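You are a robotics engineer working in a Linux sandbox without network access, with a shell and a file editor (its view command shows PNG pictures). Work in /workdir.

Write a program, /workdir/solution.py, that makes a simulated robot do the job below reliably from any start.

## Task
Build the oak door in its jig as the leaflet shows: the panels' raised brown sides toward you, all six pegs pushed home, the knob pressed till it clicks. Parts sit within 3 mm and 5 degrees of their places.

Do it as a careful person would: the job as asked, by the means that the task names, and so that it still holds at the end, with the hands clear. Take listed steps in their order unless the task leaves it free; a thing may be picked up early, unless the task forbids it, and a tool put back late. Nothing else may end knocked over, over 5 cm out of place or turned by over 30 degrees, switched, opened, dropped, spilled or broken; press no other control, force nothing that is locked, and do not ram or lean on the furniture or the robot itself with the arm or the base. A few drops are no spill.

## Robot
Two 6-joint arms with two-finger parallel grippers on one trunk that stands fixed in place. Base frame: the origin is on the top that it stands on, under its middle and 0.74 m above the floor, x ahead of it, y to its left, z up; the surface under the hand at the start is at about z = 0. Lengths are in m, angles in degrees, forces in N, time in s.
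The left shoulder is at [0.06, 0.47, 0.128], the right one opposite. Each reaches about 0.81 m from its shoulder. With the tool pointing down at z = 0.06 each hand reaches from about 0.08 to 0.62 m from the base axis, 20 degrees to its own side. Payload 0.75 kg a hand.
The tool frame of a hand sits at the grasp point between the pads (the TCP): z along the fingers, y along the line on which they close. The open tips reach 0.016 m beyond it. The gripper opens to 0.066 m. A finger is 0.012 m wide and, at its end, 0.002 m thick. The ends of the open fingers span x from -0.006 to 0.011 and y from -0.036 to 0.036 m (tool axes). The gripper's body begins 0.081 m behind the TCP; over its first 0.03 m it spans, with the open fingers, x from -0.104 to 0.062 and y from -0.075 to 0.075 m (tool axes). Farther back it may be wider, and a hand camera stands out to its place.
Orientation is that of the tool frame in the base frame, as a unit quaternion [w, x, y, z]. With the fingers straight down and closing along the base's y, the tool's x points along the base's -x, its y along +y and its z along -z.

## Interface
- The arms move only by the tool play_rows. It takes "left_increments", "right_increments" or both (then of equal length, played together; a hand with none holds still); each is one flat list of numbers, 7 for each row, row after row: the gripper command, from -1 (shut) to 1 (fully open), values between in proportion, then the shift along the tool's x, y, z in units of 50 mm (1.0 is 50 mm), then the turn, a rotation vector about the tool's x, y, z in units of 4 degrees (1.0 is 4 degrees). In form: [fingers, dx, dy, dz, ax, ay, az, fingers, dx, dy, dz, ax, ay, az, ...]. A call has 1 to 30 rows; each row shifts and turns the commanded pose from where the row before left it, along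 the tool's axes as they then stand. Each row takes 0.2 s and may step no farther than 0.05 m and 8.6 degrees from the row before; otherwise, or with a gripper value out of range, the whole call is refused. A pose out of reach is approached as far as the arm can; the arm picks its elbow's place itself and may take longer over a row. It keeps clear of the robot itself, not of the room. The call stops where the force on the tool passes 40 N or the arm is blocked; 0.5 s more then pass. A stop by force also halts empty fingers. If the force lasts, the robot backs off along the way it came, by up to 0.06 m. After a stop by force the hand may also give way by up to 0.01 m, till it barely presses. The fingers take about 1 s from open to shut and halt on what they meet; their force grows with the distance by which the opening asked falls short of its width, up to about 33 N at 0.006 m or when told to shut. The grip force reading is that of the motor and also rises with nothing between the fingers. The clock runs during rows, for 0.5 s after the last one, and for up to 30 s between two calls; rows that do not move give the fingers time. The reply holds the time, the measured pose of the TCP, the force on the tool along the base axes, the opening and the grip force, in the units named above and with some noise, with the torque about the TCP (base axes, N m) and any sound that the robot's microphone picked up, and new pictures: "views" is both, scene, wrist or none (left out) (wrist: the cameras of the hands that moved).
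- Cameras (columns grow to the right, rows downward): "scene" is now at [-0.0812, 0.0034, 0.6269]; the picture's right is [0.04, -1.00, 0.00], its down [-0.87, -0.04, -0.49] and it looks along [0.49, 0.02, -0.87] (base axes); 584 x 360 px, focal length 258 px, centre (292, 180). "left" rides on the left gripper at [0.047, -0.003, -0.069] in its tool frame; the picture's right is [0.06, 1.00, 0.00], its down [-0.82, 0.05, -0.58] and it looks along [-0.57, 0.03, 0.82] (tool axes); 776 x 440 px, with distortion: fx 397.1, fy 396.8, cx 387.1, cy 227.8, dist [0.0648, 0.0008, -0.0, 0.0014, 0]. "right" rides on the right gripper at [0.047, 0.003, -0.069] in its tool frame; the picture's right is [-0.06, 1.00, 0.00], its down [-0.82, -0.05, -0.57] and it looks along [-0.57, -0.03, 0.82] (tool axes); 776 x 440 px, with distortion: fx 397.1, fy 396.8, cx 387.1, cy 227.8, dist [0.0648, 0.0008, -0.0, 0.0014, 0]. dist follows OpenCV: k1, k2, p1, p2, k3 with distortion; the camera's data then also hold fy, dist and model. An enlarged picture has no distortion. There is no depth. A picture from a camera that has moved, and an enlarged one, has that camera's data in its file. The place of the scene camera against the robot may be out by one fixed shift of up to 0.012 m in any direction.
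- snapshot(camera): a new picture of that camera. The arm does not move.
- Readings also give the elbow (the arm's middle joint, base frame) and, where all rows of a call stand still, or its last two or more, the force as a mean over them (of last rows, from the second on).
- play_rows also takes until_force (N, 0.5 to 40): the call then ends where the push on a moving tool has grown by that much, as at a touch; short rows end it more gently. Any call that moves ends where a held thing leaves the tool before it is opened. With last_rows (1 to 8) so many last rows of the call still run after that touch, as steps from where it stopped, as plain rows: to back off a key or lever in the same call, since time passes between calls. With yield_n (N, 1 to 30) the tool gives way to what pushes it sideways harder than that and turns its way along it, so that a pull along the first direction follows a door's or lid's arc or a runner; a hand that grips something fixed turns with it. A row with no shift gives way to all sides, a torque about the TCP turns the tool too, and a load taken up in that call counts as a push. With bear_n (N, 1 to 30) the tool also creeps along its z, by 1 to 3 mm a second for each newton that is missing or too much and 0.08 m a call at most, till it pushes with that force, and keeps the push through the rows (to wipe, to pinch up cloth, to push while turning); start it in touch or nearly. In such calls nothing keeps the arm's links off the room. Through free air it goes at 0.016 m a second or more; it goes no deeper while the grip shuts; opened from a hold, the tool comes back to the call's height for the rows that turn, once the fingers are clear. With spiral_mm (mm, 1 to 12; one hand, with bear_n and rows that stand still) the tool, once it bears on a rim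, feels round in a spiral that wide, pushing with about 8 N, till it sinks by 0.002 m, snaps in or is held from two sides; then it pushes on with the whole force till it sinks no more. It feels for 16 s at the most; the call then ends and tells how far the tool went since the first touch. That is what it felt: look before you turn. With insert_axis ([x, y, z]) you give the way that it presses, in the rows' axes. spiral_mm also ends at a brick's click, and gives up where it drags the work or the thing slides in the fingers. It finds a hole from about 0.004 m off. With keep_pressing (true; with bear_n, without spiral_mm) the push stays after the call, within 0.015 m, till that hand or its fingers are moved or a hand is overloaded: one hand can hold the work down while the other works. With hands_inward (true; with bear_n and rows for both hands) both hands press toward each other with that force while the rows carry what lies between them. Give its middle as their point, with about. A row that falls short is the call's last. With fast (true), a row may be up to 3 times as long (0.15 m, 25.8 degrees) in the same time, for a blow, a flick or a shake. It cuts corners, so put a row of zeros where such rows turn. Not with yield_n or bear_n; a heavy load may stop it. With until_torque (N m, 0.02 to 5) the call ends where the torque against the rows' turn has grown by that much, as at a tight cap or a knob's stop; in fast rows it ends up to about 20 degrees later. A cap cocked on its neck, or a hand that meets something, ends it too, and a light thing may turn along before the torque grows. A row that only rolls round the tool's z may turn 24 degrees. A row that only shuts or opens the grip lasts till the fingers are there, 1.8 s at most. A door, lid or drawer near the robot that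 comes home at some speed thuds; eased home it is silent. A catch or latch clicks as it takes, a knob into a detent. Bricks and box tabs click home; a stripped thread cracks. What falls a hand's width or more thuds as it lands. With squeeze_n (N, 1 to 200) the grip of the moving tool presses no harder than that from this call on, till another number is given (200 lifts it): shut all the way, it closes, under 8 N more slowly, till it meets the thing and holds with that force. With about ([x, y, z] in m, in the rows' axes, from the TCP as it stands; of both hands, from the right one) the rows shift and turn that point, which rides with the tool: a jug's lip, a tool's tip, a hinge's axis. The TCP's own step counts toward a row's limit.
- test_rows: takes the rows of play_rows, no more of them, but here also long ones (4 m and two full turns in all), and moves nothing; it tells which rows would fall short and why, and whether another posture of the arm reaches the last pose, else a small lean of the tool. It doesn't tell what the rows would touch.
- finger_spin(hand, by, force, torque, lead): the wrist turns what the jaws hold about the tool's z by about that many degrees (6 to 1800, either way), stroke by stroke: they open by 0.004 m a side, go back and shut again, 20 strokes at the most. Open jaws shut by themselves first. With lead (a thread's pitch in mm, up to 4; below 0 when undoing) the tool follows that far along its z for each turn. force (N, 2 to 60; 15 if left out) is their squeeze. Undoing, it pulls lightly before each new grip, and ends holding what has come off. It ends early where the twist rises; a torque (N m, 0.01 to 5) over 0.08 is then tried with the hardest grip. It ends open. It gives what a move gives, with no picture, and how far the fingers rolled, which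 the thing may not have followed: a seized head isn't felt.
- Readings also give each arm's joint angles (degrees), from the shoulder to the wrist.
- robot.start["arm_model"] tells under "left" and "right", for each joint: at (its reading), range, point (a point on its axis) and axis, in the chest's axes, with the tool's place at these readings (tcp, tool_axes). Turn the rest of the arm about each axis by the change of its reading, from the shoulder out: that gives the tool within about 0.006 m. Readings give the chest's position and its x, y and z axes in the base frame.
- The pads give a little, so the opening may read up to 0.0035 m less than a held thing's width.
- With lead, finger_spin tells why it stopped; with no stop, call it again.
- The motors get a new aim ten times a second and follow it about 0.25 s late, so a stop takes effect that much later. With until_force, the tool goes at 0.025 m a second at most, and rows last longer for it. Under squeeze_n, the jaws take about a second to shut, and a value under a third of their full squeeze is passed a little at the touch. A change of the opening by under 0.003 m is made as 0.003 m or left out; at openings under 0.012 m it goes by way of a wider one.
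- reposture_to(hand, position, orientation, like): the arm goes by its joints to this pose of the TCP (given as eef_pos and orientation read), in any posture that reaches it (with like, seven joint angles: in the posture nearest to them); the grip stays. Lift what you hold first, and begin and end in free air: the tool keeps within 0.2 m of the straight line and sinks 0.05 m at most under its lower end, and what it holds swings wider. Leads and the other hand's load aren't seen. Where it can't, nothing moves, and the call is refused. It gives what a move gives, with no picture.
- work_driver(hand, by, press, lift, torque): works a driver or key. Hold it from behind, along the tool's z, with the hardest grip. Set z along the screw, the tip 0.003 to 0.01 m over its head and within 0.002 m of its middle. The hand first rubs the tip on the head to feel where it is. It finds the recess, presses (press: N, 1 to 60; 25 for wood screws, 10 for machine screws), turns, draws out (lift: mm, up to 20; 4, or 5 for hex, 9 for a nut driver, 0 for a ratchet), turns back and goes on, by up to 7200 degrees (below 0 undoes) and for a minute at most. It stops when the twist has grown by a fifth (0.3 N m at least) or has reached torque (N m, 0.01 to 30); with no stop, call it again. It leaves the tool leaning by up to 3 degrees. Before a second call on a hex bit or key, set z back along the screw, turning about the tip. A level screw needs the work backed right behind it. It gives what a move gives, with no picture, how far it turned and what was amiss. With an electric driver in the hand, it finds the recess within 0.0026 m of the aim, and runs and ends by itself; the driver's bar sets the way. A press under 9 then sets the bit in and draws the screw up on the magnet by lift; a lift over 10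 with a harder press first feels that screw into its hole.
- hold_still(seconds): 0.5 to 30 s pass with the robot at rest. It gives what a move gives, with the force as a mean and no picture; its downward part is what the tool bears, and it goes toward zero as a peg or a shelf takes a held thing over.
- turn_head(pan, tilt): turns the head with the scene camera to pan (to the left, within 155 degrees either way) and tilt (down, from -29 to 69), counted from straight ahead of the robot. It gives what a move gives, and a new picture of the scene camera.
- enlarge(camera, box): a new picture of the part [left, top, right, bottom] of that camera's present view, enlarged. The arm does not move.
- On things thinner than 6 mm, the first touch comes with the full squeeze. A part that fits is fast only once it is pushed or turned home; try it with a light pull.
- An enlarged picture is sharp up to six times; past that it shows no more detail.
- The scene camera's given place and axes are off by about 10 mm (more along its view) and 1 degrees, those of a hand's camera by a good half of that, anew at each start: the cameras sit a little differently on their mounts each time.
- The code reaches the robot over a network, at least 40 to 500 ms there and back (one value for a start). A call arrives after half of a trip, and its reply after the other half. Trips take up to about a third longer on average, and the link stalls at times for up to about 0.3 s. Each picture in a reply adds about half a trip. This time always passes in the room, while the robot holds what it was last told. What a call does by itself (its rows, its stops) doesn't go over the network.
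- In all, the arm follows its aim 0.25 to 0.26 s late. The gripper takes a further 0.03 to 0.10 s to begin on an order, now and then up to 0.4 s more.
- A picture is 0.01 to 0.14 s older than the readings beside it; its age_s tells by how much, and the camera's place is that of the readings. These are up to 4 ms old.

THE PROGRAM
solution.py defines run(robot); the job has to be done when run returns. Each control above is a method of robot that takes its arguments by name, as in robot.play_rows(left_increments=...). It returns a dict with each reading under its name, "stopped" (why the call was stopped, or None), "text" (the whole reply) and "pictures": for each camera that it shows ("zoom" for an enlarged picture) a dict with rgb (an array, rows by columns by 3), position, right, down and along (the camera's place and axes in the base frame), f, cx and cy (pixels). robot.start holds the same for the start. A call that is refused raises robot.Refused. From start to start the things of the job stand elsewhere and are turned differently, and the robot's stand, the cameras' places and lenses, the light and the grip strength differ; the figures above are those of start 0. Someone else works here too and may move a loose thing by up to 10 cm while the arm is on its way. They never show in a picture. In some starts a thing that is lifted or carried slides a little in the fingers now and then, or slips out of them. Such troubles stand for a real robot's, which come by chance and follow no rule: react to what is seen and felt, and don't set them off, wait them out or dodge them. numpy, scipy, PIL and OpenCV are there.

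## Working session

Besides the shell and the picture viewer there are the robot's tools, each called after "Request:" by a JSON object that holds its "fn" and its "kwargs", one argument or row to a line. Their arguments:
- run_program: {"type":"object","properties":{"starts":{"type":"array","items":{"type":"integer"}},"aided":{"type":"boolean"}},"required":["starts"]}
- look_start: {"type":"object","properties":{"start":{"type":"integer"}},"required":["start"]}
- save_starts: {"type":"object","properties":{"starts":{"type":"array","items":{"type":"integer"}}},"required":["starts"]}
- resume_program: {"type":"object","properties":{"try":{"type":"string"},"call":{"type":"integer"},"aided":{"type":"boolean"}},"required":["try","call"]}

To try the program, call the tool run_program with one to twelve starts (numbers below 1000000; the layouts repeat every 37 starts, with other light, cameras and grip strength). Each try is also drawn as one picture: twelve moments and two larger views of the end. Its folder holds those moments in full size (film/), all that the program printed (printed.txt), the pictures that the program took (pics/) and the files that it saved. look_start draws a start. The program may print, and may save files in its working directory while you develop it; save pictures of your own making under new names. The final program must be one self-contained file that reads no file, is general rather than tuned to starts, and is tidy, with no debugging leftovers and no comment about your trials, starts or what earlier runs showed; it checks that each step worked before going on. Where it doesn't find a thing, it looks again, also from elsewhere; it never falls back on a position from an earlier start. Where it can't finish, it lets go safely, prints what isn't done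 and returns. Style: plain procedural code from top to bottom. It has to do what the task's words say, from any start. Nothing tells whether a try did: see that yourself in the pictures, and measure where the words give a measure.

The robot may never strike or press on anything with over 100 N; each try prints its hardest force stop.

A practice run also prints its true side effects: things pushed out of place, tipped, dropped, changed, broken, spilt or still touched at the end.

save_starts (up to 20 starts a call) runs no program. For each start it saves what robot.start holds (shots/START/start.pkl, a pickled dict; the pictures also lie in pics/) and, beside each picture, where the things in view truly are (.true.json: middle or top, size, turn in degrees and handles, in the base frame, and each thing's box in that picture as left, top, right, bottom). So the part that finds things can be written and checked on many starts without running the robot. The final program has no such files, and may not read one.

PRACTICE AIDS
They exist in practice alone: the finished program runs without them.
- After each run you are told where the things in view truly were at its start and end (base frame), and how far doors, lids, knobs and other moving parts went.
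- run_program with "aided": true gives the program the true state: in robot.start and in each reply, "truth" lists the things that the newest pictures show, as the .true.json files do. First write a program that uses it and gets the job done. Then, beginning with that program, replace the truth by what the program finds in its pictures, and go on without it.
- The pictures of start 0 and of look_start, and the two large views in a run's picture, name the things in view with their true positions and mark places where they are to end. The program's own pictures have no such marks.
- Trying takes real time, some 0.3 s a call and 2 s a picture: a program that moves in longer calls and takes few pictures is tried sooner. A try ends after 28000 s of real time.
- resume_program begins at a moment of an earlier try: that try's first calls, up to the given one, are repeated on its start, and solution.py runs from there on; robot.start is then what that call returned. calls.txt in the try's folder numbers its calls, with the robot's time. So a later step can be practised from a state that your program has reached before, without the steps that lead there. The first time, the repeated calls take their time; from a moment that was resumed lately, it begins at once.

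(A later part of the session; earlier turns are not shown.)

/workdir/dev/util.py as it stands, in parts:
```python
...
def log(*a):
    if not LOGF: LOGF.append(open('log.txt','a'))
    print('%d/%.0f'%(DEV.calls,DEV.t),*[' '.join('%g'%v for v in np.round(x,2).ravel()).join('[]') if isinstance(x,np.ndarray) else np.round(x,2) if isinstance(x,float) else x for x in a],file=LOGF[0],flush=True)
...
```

View /workdir/runs/023_start23/film.png

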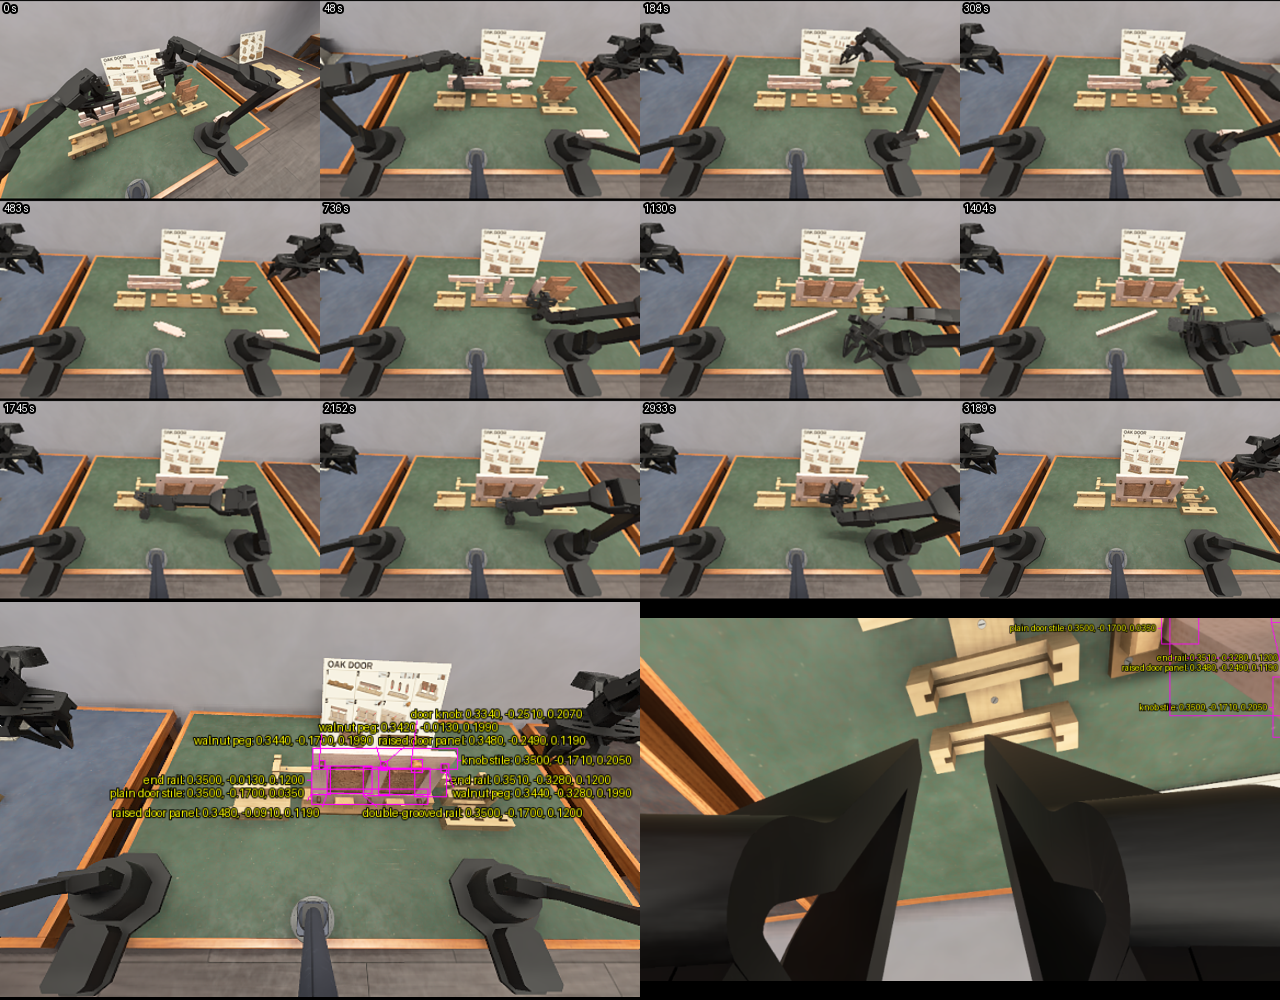

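```bash
cd /workdir; awk -F'/' '($1>=470)' runs/023_start23/log.txt | grep -E "PLAN|SETB|no way|seek|seated (peg|knob [TF])" | grep -vE "\[[-0-9]+ (6|7)[0-9][0-9] 12\]" | sed -E 's/np.float[0-9]+//; s/ tool z/ z/; s/\/[0-9]+ +/ /' | cut -c1-100 | awk '/seek/{n++; if(n>14 && n%8) next} {print}' | head -120; sed -n 1,95p src/k_seek.py | cut -c1-170
```

```text
471 PLAN knob stile right top False 3.13 grip 0 [0 0 5] z [-0 0.5 -0.87]
484 SETBACK the right arm was stopped: stopped in row 7 (right hand): the held thing left the tool; 
498 seek knob stile [154.33 -68.1 22.94] [155 -67 22] ((-0.31), 0.05, 84, False)
498 seek knob stile [345.94 -168.2 204.96] [350 -169 209] ((-0.38), 0.33, 220, True)
502 seek knob stile [154.33 -68.1 22.94] [156 -69 24] ((-0.55), 0.07, 116, True)
502 seek knob stile [345.94 -168.2 204.96] [350 -169 209] ((-0.38), 0.33, 220, True)
502 seek knob stile [224 -176 12] [148 -90 176] ((0.05), 0.34, 98, False)
507 seek knob stile [154.33 -68.1 22.94] [156 -69 24] ((-0.55), 0.07, 116, True)
507 seek knob stile [345.94 -168.2 204.96] [350 -169 209] ((-0.38), 0.33, 220, True)
507 seek knob stile [224 -176 12] [174 -11 151] ((-0.47), 0.31, 72, False)
507 seek knob stile [136 80 12] [186 -18 195] ((-0.43), 0.2, 142, False)
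507 seek knob stile [-56 64 12] [132 -29 120] ((0.19), 0.26, 121, True)
507 seek knob stile [-56 -72 12] [103 -2 171] ((0.28), 0.2, 126, True)
507 seek knob stile [640 504 12] [535 576 99] ((0.04), 0.16, 70, False)
512 seek knob stile [154.33 -68.1 22.94] [154 -70 23] ((-0.65), 0.04, 180, True)
512 seek knob stile [345.94 -168.2 204.96] [350 -169 209] ((-0.38), 0.33, 220, True)
512 seek knob stile [144 72 12] [146 -114 164] ((0.19), 0.03, 117, True)
517 seek knob stile [184 -88 12] [203 -107 53] ((0.08), 0.06, 312, True)
522 seek knob stile [-56 -88 12] [-53 -101 42] ((-0.19), 0.13, 439, True)
526 seek knob stile [-56 48 12] [75 -10 250] ((-0.06), 0.1, 369, True)
534 seek knob stile [154.33 -68.1 22.94] [155 -70 23] ((-0.9), 0.08, 535, True)
538 seek knob stile [345.94 -168.2 204.96] [349 -169 211] ((-0.45), 0.22, 302, True)
542 seek knob stile [192 -96 12] [181 -61 23] ((0.52), 0.92, 755, True)
546 seek knob stile [240 -200 12] [195 -95 23] ((0.3), 0.12, 770, True)
552 seek knob stile [128 88 12] [141 -12 264] ((-0.54), 0.12, 331, True)
558 seek knob stile [-56 -24 12] None None
563 SETBACK the knob stile is nowhere to be seen
579 seek knob stile [624 584 12] [618 564 83] ((-0.09), 0.08, 106, True)
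586 PLAN knob stile right top False 3.13 grip 0 [0 0 5] z [-0 0.5 -0.87]
662 PLAN peg 1 right hole False 3.73 grip 1 [-10 0 0] z [0.55 -0.22 -0.81]
702 seated peg 1 True [-0.4 0 -0.7 -0 -3.5 0.1]
704 PLAN peg 2 left hole False 2.94 grip 1 [-10 0 0] z [0.29 -0.25 -0.92]
747 seated peg 2 True [-0.4 -0.8 -0.8 -0 -2.3 0.6]
749 PLAN peg 3 left hole False 4.37 grip 1 [-10 0 0] z [0.75 0 -0.66]
794 seated peg 3 True [-10.5 -0.5 -2.1 0 -5.8 -0]
815 seated peg 3 True [-7.9 -0.9 -0.5 -0.1 -6.7 1.7]
841 seated peg 3 True [-1 -0.4 0.1 0 -5.6 -0]
866 seated peg 3 True [-0.7 -0.1 -0 0 -4 -0.3]
868 PLAN peg 4 right hole False 3.88 grip 1 [-10 0 0] z [0.66 0 -0.75]
907 seated peg 4 True [-0.7 0.3 -0.8 0 -1.9 -0]
909 PLAN peg 5 left hole False 3.17 grip 1 [-10 0 0] z [0.76 -0.65 -0]
954 seated peg 5 True [0 -0.2 -0.2 -0 -2.2 0.4]
956 PLAN peg 6 right hole False 1.46 grip 1 [-10 0 0] z [0.29 0 -0.96]
997 seated peg 6 True [-0.4 -0.4 -0.9 -0 -1.7 0.2]
999 PLAN knob left table False 2.38 grip 1 [-17.8 0 0] z [-0 0.02 -1]
1022 PLAN knob right hole False 3.17 grip 1 [-17.8 0 0] z [0.29 0 -0.96]
1117 seated knob True [0.1 -0.3 0.2 -0 -0.4 -0.2]
1120 seated peg 1 True [-2.1 0.2 -0.6 0 -1.8 -0.3]
1121 seated peg 2 True [-10.9 -0.9 -1.5 -0 -3.6 1.1]
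1125 seated peg 2 True [-9.9 -0.8 -2 -0 -5.8 1.3]
1127 seated peg 3 True [-1.6 -0.1 -0.5 -0 -1.5 0]
1128 seated peg 4 True [-1.1 0.6 -0.6 0 -1.7 -0.7]
1129 seated peg 5 True [-11.5 -0.8 -1.3 -0 -3.5 0.4]
1133 seated peg 5 True [-10.5 -1 -1.9 -0.1 -6.2 1.5]
1135 seated peg 6 True [-8.1 -1 -0.4 -0 -2.5 1.2]
1139 seated peg 6 True [-7.2 -1.3 -0.9 -0 -3.3 2.2]
1141 seated knob True [-0.1 -0.3 -0 0 0.3 -0.4]
1166 seated peg 2 True [0.2 -0.1 -1.3 0 -2.6 -0.8]
1192 seated peg 5 True [-1 0.7 0.4 0 -5.6 -0.7]
1218 seated peg 5 True [-1.1 0.6 0.5 0 -5.3 -0.5]
1245 seated peg 5 True [-1 0.1 0.4 0 -5.5 -0.3]
1248 PLAN peg 5 right hole False 3.25 grip 1 [-10 0 0] z [0.96 0.29 -0]
1294 seated peg 5 True [-1.5 -0.9 -1 -0 -0.8 1.4]
1319 seated peg 5 True [-1 0.1 0.4 0 -5.5 -0]
1343 seated peg 5 True [-1.1 0.1 0.4 0 -5.1 -0]
1370 seated peg 5 True [0.2 -0.3 -1.2 0 -2.4 -0.4]
1398 seated peg 6 True [-1 -0.4 0.1 -0 -3.7 1]
1401 seated peg 1 True [-2.4 0.2 -0.7 0 -1.8 -0.3]
1405 seated peg 1 True [-2.3 0.2 -0.5 0 -2.1 -0.3]
1407 seated peg 2 True [-1.9 -0.4 -0.6 -0 -1.4 0.3]
1408 seated peg 3 True [-1.9 -0.1 -0.5 -0 -1.5 0]
1409 seated peg 4 True [-1.6 0.7 -0.7 0 -1.8 -0.9]
1410 seated peg 5 True [-0.7 -0 -0.4 -0 -1.4 0]
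1411 seated peg 6 True [-1 -0.3 -0.2 -0 -1.2 0.3]
1412 seated knob True [-0 -0.3 -0 -0 0.3 -0.2]
1433 seated peg 1 True [-1.1 0.1 -0.8 0 -1.2 -1]
1436 seated peg 1 True [-0.8 0.2 -0.5 0 -1.7 -0.4]
1437 seated peg 2 True [-2 -0.4 -0.6 -0 -1.4 0.4]
1438 seated peg 3 True [-2.1 -0.1 -0.5 -0 -1.6 0]
1439 seated peg 4 True [-1.4 0.6 -0.6 0 -1.7 -0.8]
1440 seated peg 5 True [-0.7 -0.1 -0.4 -0 -1.3 0.1]
1441 seated peg 6 True [-0.7 -0.4 -0.2 -0 -1.1 0.4]
1442 seated knob True [0 -0.4 0.1 -0 0.3 -0.2]


# ---------------------------------------------------------------- seeking a part that lies anywhere
# Tints are given against the table's: least and most brightness, and the two colour differences.

NOWHERE = pose((0, 0, -1))
HALF_TURNS = [pose(rotation=rot(axis * math.pi)) for axis in (EX, EY, EZ)]
TINTS = [(TABLE, -0.7, 0.3, 0, 0), (OAK, -0.35, 0.45, 0.27, -0.06), (OAK, 0.35, 0.9, 0.12, -0.13), (PINE, -0.3, 0.6, 0.26, 0.1),
         (PINE, 0.45, 0.8, 0.1, 0.08), (BOARD, -0.2, 0.4, 0.33, 0.16), (BURL, -0.25, 0.3, 0.43, 0.12),
         (WALNUT, -1.0, -0.25, 0.38, 0.1), (BRASS, -0.5, 0.5, 0.42, 0.33), (BLACK, -3, -0.6, 0.14, -0.09)]
WORK_LOW, WORK_HIGH = np.array([-0.06, -0.74, 0.0]), np.array([0.72, 0.74, 0.2])
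LOOKS_LIKE = {"rail": (OAK,), "stile": (OAK,), "panel": (OAK, BURL, WALNUT, BOARD), "peg": (WALNUT, BURL), "knob": (BRASS,)}


def traces_in(view, things, kind):
    """Where the view shows the kind's colours, where the known things don't account for them, and the things' range."""
    width, height = view.size
    pixels = np.array(np.meshgrid(np.arange(1, width, 3), np.arange(1, height, 3))).transpose(1, 2, 0)
    eye = place(view.camera)[:3, 3]
    rays = rays_through(view, pixels.reshape(-1, 2))
    reach, material, _, _ = cast(eye, rays, things + view.blockers)
    ground = eye + rays * reach[:, None]
    material = np.where(np.any((ground < WORK_LOW - 0.01) | (ground > WORK_HIGH + 0.2 * EZ), axis=1), PAPER, material)
    reach, material = (cv2.resize(a.reshape(pixels.shape[:2]).astype(np.float32), None, fx=3, fy=3,
                                  interpolation=cv2.INTER_NEAREST) for a in (reach, material))
    reach, material = (np.pad(a, ((0, 3), (0, 3)), "edge")[:height, :width] for a in (reach, material))
    logs = np.log(cv2.GaussianBlur(view.image, (0, 0), 1.0) + 6)
    tint = np.stack([logs.mean(2), logs[..., 0] - logs[..., 1], logs[..., 1] - logs[..., 2]], -1)
    green = (material == TABLE) & (tint[..., 1] < -0.02)
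    tint -= np.median(tint[green], 0) if green.sum() > 500 else (4.87, -0.1, 0.16)
    misses = [(0.5 * (tint[..., 0] - np.clip(tint[..., 0], low, high))) ** 2 + (tint[..., 1] - u) ** 2 + (1.4 * (tint[..., 2] - v)) ** 2
              for _, low, high, u, v in TINTS]
    shown = np.isin(np.array([t[0] for t in TINTS])[np.argmin(misses, 0)], LOOKS_LIKE[kind]).astype(np.uint8)
    shown = cv2.morphologyEx(shown, cv2.MORPH_OPEN, np.ones((3, 3), np.uint8))
    alike = np.isin(material, LOOKS_LIKE[kind] + (BLACK, PAPER) + (() if kind in ("rail", "stile") else (BOARD, BURL, BRASS)))
    fresh = shown & (1 - cv2.dilate(alike.astype(np.uint8), np.ones((9, 9), np.uint8)))
    closed = cv2.morphologyEx(shown, cv2.MORPH_CLOSE, np.ones((7, 7), np.uint8))
    return Record(view=view, fresh=fresh, reach=cv2.erode(reach, np.ones((5, 5), np.uint8)),
                  outside=cv2.distanceTransform(1 - closed, cv2.DIST_L2, 3))


def trace_values(traces, points):
    """For each point: how far the views put it outside the colours, how many show it fresh and how many show it at all."""
    against, fresh, shown = np.zeros((3, len(points)), np.float32)
    open_ones = np.arange(len(points))
    for t in traces:
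        p = points[open_ones]
        pixels, depth = project(t.view, p)
        inside = np.flatnonzero(in_picture(t.view, pixels, depth))
        x, y = np.rint(pixels[inside]).astype(int).T
        seen = norm_rows(p[inside] - place(t.view.camera)[:3, 3]) < t.reach[y, x] + 0.006
        k, x, y = open_ones[inside[seen]], x[seen], y[seen]
        against[k] += np.minimum(t.outside[y, x] * depth[inside[seen]] / t.view.f / 0.015, 1) * 0.6
        fresh[k] += t.fresh[y, x]
        shown[k] += 1
        open_ones = open_ones[against[open_ones] < 1]
    return np.minimum(against, 1), fresh * (against < 1), shown


def grid_points(low, high, step):
    axes = [np.arange(a + step / 2, b, step) for a, b in zip(low, high)]
    return np.stack(np.meshgrid(*axes, indexing="ij"), -1).reshape(-1, 3), np.array([len(a) for a in axes])


def lying_turns(part, random, count):
    """Random turns, half of them with one of the part's axes upright."""
    turns = Rotation.random(count, random_state=random).as_matrix()
    level = np.array([R for R in Rotation.create_group("O").as_matrix() if part.kind != "stile" or abs(R[2, 1]) < 0.5])
    spins = Rotation.from_rotvec(random.uniform(0, 2 * math.pi, (count // 2, 1)) * EZ).as_matrix()
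    turns[:count // 2] = spins @ level[random.integers(len(level), size=count // 2)]
    return turns


def likely_poses(part, traces, things, low, high, count):
    """The distinct poses within the box at which the part best keeps inside the colours."""
    extent = part.shape.high - part.shape.low
    size = norm(extent)
    step = 0.004 if size > 0.1 else 0.002
    low, high = np.maximum(low - size / 2, WORK_LOW), np.minimum(high + size / 2, WORK_HIGH + 0.1 * EZ * (size > 0.3))
    grid, sides = grid_points(low, high, step)
    against, fresh, _ = trace_values(traces, grid)
    cost = against + 0.3 * np.exp(-fresh / 1.5)
    near = np.flatnonzero(against < 1)
    for chunk in np.array_split(near, 1 + len(near) // 4000):
        cost[chunk] += np.clip(-box_gaps(boxes_of(things), grid[chunk], 0.004) / 0.006, 0, 1) if len(chunk) else 0
    seeds = grid[(cost < 0.3) & (fresh >= min(2, fresh.max()))]
    if len(seeds) < 10:
        return []
    cost = np.pad(cost.reshape(sides), 1, constant_values=1.3)
    random = np.random.default_rng(3)
    points = surface_points(part.shape, size / 12)
    points = points[random.permutation(len(points))[:70]]
    points = points - np.sign(points) * 0.7 * MM

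    def costs(turns, middles):
```

```bash
cd /workdir; cat > dev/feeds.sh <<'E'
# usage: feeds.sh RUN from to
awk -F'/' -v a=$2 -v b=$3 '($1>=a && $1<=b)' runs/$1/log.txt | grep -E "feed|feel|sink|stopped|in hole|lined|PLAN|seated|SETB|HEARD|held" | sed -E 's/ F \[.*//; s/^([0-9]+)\/[0-9]+/\1/' | awk '{ if ($2=="feed") {printf "%s:%s(%s,%s) ", $3, substr($4,2), $5, $6} else if ($2=="sink") {printf "%s(%s,%s) ", $3, substr($4,2), $5} else {print ""; printf "%s | ", substr($0,1,110)} }' | cut -c1-330; echo
E
sh dev/feeds.sh 023_start23 1040 1119; for s in 24 16 14 4 28; do echo start $s; awk '/HEARD/{f=1} f&&/seated peg/{printf "%s ", $6} END{print ""}' runs/023_start$s/log.txt; awk '/PLAN peg/{printf "| %s ", $5} /in hole/{printf "h%s ", $4} /seated peg/&&!f{printf "%s ", $6} /PLAN knob (l|r)/{f=1} END{print ""}' runs/023_start$s/log.txt | tr -d '['; done
```

```text
1043  lined up [0.8 0.3 0.9 -0.2 -0.1 -0.4] | 0:23.4(0.6,0.5) 0:20.6(0.8,2.4) 0:17.8(0.5,0.2) 0:14.2(-0,2.3) 0:13.7(-0.3,2.2) 3:13.6(-0.3,2.1) 
1052  in hole [-10.4 -0.4 -0.6 0.1 0.8 -0.1] lean [10.1 -0.1 0.3 0 3.4 0] | 
1053  feel 0 [13.7 -0.3 4.1 0.7 -0.4 -0.1] | 
1054  feel 14 [13.8 -0.3 3.6 0.8 -0.2 -0.1] | 
1055  feel 28 [13.7 0.7 4 1.1 -0.1 -0.3] | 
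1056  feel 42 [13.7 0.3 1.9 1.1 -0 -0.5] | 0:13.3(-0,1.9) 3:13.3(-0.2,1.7) 6:13.1(-0.1,1.5) 
1062  in hole [-10.7 -0.3 -0.7 -0.1 -2.5 -0.5] lean [10.1 -0.1 0.3 0 3.4 0] | 
1066  lined up [-0.8 0.4 -0.6 0.3 0.1 0.2] | 0:25(1.1,0.3) 0:22.6(0.8,1.4) 0:19.6(0.3,0.9) 0:17.6(0.2,-0.1) 0:14.3(-0.1,1.2) 0:13.4(-0.2,0.7) 3:13.4(-0.4,0.5) 
1076  in hole [-10.3 -0.6 0.6 -0.4 -1.7 -0.3] lean [9.6 -0.1 0.3 0 3.3 0] | 
1077  feel 0 [13.7 1.2 0.8 1 0.5 0.3] | 
1078  feel 14 [13.9 1.4 1.8 1 0.5 0.1] | 
1079  feel 28 [13.7 1.2 0.4 1.2 0.7 -0.1] | 
1080  feel 42 [13.4 1.4 -0.6 1.2 0.7 -0.1] | 0:12.9(-0,0.8) 3:13.1(-0.2,0.6) 6:12.8(-0.1,0.5) 
1086  in hole [-10.2 -0.5 0.5 0.4 0.6 -0.3] lean [10.1 -0.1 0.3 0 3.3 0] | 
1090  lined up [-1.1 0.2 -0.7 0.2 -0.2 0.1] | 0:25.5(2.4,0.5) 0:21.5(0.1,-0.1) 0:19(-0,-0.2) 0:15.7(-0,-0.5) 0:13.1(-0.1,-0.1) 0:9.5(-0.1,0.1) 0:5.7(0.2,-0.1) 0:3.9(-0.6,0.2) 0:3.5(-0.7,0.5) 3:3.6(-0.7,0.5) 
1103  in hole [-0.9 0.1 2.5 0.2 -2.7 -0.1] lean [10.5 -0.1 0.3 0 3.4 0] | 0:3.6(-0.9,0.1) 3:3.5(-0.6,0) 6:3.4(-0.6,-0) 9:3.1(-0.5,-0.2) 12:2.7(-0.5,-0.3) 16:2.3(-0.2,-0.5) 20:1.5(-0.1,-0.5) 
1111    HEARD heard: snap | 24:0.6(-0.5,-1) 
1117  seated knob True [0.1 -0.3 0.2 -0 -0.4 -0.2] | 

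start 24
[-1.6 [-0.9 [-1.5 [-2.2 [-1.2 [-1.5 
| left h-0.2 -0.6 | left h0.2 -0.3 | left h-0.1 -0.2 | left h-0.8 -1.1 | left h-0.6 -0.4 | left | right h-0.3 -1 h-1.5 
start 16
[-2.2 [-1 [-1.6 [-2 [-1.2 [-1.8 
| left h-0.5 -0.9 | left h-0.3 -0.7 | left h-1.5 -1.2 | left | right h-0 -3.2 -0.3 | left | left h-8.6 -10.1 -0.6 | left | left h0.2 -0.8 h-0.6 
start 14
[-1.4 [-1.2 [-1.6 [-1.4 [-1.2 [-1.3 
| right h-24.1 h-0.1 -0.6 | left h-0 -0.6 | left h-20.4 h-7.8 -9.4 -0.7 | right h0.2 -0.7 | left h0.3 -1.4 -0 | left | right h-5 -4.8 -0.6 h-0.2 
start 4
[-1.1 [-0.9 [-1.3 [-0.8 [-0.6 [-1 
| left h-10.5 -11.7 -0.4 | left h-5.1 -3.1 0.2 | left h0.2 -0.5 | left h-0.9 -1.3 -1 | left h0.2 -1.6 -0.4 | left | right h-0.3 0.1 h-10.2 h-1.7 
start 28
[-1.2 [-0.7 [-1.1 [-2.1 [-0.9 [-1.1 
| left h-15.7 h0.4 -1.9 -0.4 | left h-0.9 -0.2 | left h-0.4 -2.9 -0.3 | left h0.2 -1.2 | left h-0.1 -0.2 | left | right h-0.7 -0.1 h-1.2 
```

```bash
cd /workdir; for s in 24 16 14 4 28; do a=$(grep -E "PLAN knob (l|r)[a-z]* hole" runs/023_start$s/log.txt | head -1 | cut -d/ -f1); b=$(grep "HEARD" runs/023_start$s/log.txt | head -1 | cut -d/ -f1); sh dev/feeds.sh 023_start$s $a $((b-8)) | grep -v "^$" | cut -c1-230; done; grep -h "in hole" runs/023_start{24,16,14,4,28,23,5}/log.txt | tr -d '[]' | awk '$4>-6 {printf "%s:y%s z%s ry%s | ", ($11>5?"U":"L"), $5, $6, $8}'
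```

```text
683 PLAN knob left hole False 3.2 grip 1 [-17.8 0 0] tool z [0.84 -0.55 0] | 
703  lined up [0.3 -0.2 0.5 -0.3 -0.5 0.4] | 0:24.2(0.7,-1.3) 0:20.4(0.1,-0.7) 0:17.6(-0.1,-0.6) 0:15.4(-0.3,-0.9) 0:11.6(0.1,-0.4) 0:9.1(0,-0.7) 0:6(0.1,-0.4) 0:5.3(0.2,-0.4) 3:5.2(0.1,-0.5) 
715  in hole [-1.5 -0.3 1 -0.3 -0.2 -1] lean [9.9 0.1 0.4 -0 2.1 -0] | 
773 PLAN knob left hole False 2.93 grip 1 [-17.8 0 0] tool z [0.42 0 -0.91] | 
795  lined up [-1 -0.2 -0.6 -0.5 -0.3 -0.2] | 0:23.1(-0.1,-1.4) 0:18.7(-0.4,-0.4) 0:15(-0.9,-1.4) 0:12(-1,0.1) 0:8(-0.9,-0.8) 0:4.3(-0.7,-0.4) 0:4(-0.4,-0.8) 3:3.8(-0.1,-0.9) 
806  in hole [-0.6 -0.7 2.9 -0 -3.3 0.4] lean [9.6 -0.1 0.3 -0 3.3 -0.1] | 
805 PLAN knob right hole False 3.12 grip 1 [-17.8 0 0] tool z [0.02 0 -1] | 
823  lined up [0.6 -0.6 -0.2 -0.1 0.1 -0.1] | 0:24.9(-0.5,-0) 0:21.4(0.1,-0.1) 0:19(0.1,-0) 0:15.7(0.3,-0.2) 0:14.2(0.4,1.4) 0:10.9(0.4,0.7) 0:8.4(0.2,0.2) 0:6.6(0.2,-0.3) 0:6(0.1,-0) 3:6.1(0.1,-0.1) 
836  in hole [-0.2 0.5 1.6 0.5 -2.7 -0.3] lean [8.6 0.1 0.1 -0 3.2 -0] | 
862 PLAN knob left hole False 3.2 grip 1 [-17.8 0 0] tool z [0.77 -0.64 -0] | 
881  lined up [-0.7 0.1 0.2 0.1 0.5 -0.2] | 0:23.5(-0.2,-1) 0:19.6(0.5,-1.8) 0:16.7(-0.3,-0.6) 0:14.7(1.7,-0.9) 0:14.5(1.7,0.6) 3:14.1(1.6,0.3) 
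890  in hole [-10.2 -1.2 -0.5 0 1.4 -0.8] lean [9.9 0.4 0.4 -0.1 1.1 0.1] | 
891  feel 0 [12.1 0.3 -1.9 0.4 -0.2 0.4] | 
892  feel 14 [10.5 -0.4 -1.8 -0 0 0.3] | 0:7.5(0.8,-0.7) 0:6.6(1.1,-0.5) 3:6.4(0.8,-0.5) 6:4.6(-0.1,-0.5) 
899  in hole [-1.7 -0.2 0.6 0.2 1 -2.4] lean [10.1 0.3 0.3 -0 0.9 0.1] | 0:5.7(1.2,-0.5) 3:5.5(0.9,-0.5) 6:4.9(0.3,-0.6) 9:4.1(-0.2,-0.3) 12:3.6(-0.6,-0.3) 16:3.5(-0.7,-0.5) 20:3(-1.1,-0.5) 24:2.6(-1.2,-0.5) 
913  seated knob True [-1.8 -0.3 -0.6 -0 -0.5 -2.6] | 0:21.2(0.7,0.3) 0:17.2(1.1,0.5) 0:13.4(1.2,0.1) 0:9.5(1.2,0.2) 0:6.6(0.6,1.1) 0:5.6(-0.4,1.2) 
768 PLAN knob left hole False 3.2 grip 1 [-17.8 0 0] tool z [0.84 -0.55 -0] | 
786  lined up [-0.3 0.1 0.1 -0 -0.4 0.5] | 0:23.5(0.7,-0.3) 0:20.5(0.5,-0.3) 0:17.2(-0.2,-0.2) 0:14(-0.5,0.1) 0:10.2(-0.2,0.2) 0:5.9(-0.3,1.1) 0:3.8(0.8,0.1) 0:3.6(0.9,0) 3:3.7(0.5,0.3) 
798  in hole [-1.2 -1.8 0.8 0.1 0.6 -0.7] lean [10.1 -0.2 0.8 -0.1 1.4 -0] | 
L:y-0.9 z0 ry1.6 | U:y-0.8 z1.3 ry-1.1 | L:y-0.5 z-0.2 ry1.9 | L:y1.4 z0.4 ry1.7 | U:y-0.6 z0.5 ry-0.2 | U:y-0 z0.9 ry-1.1 | U:y-0.3 z1 ry-0.2 | L:y-0.1 z0.7 ry1.6 | U:y-0.2 z-0 ry-0.6 | U:y-0.4 z0.4 ry1.6 | U:y0.1 z1 ry-1.1 | L:y-0.5 z-1 ry1.7 | U:y-0.7 z2.9 ry-3.3 | L:y0.3 z0.1 ry0.7 | U:y-0.3 z1.4 ry-1.9 | L:y-1.2 z-1.9 ry0.5 | U:y-0.5 z1.1 ry1.3 | U:y0.5 z1.5 ry-2.2 | U:y0.5 z1.6 ry-2.7 | U:y-0.1 z0.1 ry-1.2 | L:y0.3 z-0.2 ry0.9 | U:y-1 z0.6 ry1.8 | U:y-0.3 z0.6 ry1 | L:y0.3 z-0.5 ry0.7 | U:y-0.2 z0.6 ry1 | L:y-0.6 z-0.2 ry-2.8 | U:y-0.4 z0.9 ry0.8 | L:y-0.2 z-0.2 ry0.9 | L:y-0.1 z-0.4 ry0.1 | U:y-1.4 z0.3 ry-1.8 | U:y0.6 z0.1 ry-0.8 | U:y-1.8 z0.8 ry0.6 | L:y-0.5 z-1.1 ry0.2 | U:y-2 z-0.3 ry-1.3 | L:y0.4 z-0.5 ry0.2 | U:y0.9 z0.9 ry1.5 | U:y0 z0.4 ry-1.2 | U:y0.1 z2.5 ry-2.7 | U:y0.5 z0.1 ry-1.4 | L:y0.4 z-0.2 ry-0.2 | U:y0.8 z1 ry0.1 | L:y-0.4 z-0.5 ry0.9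 | L:y-0.5 z-0.3 ry0.5 | U:y-0.7 z0.7 ry2.1 | U:y0.8 z0.7 ry1.4 | U:y2 z1.3 ry1.1 | 
```

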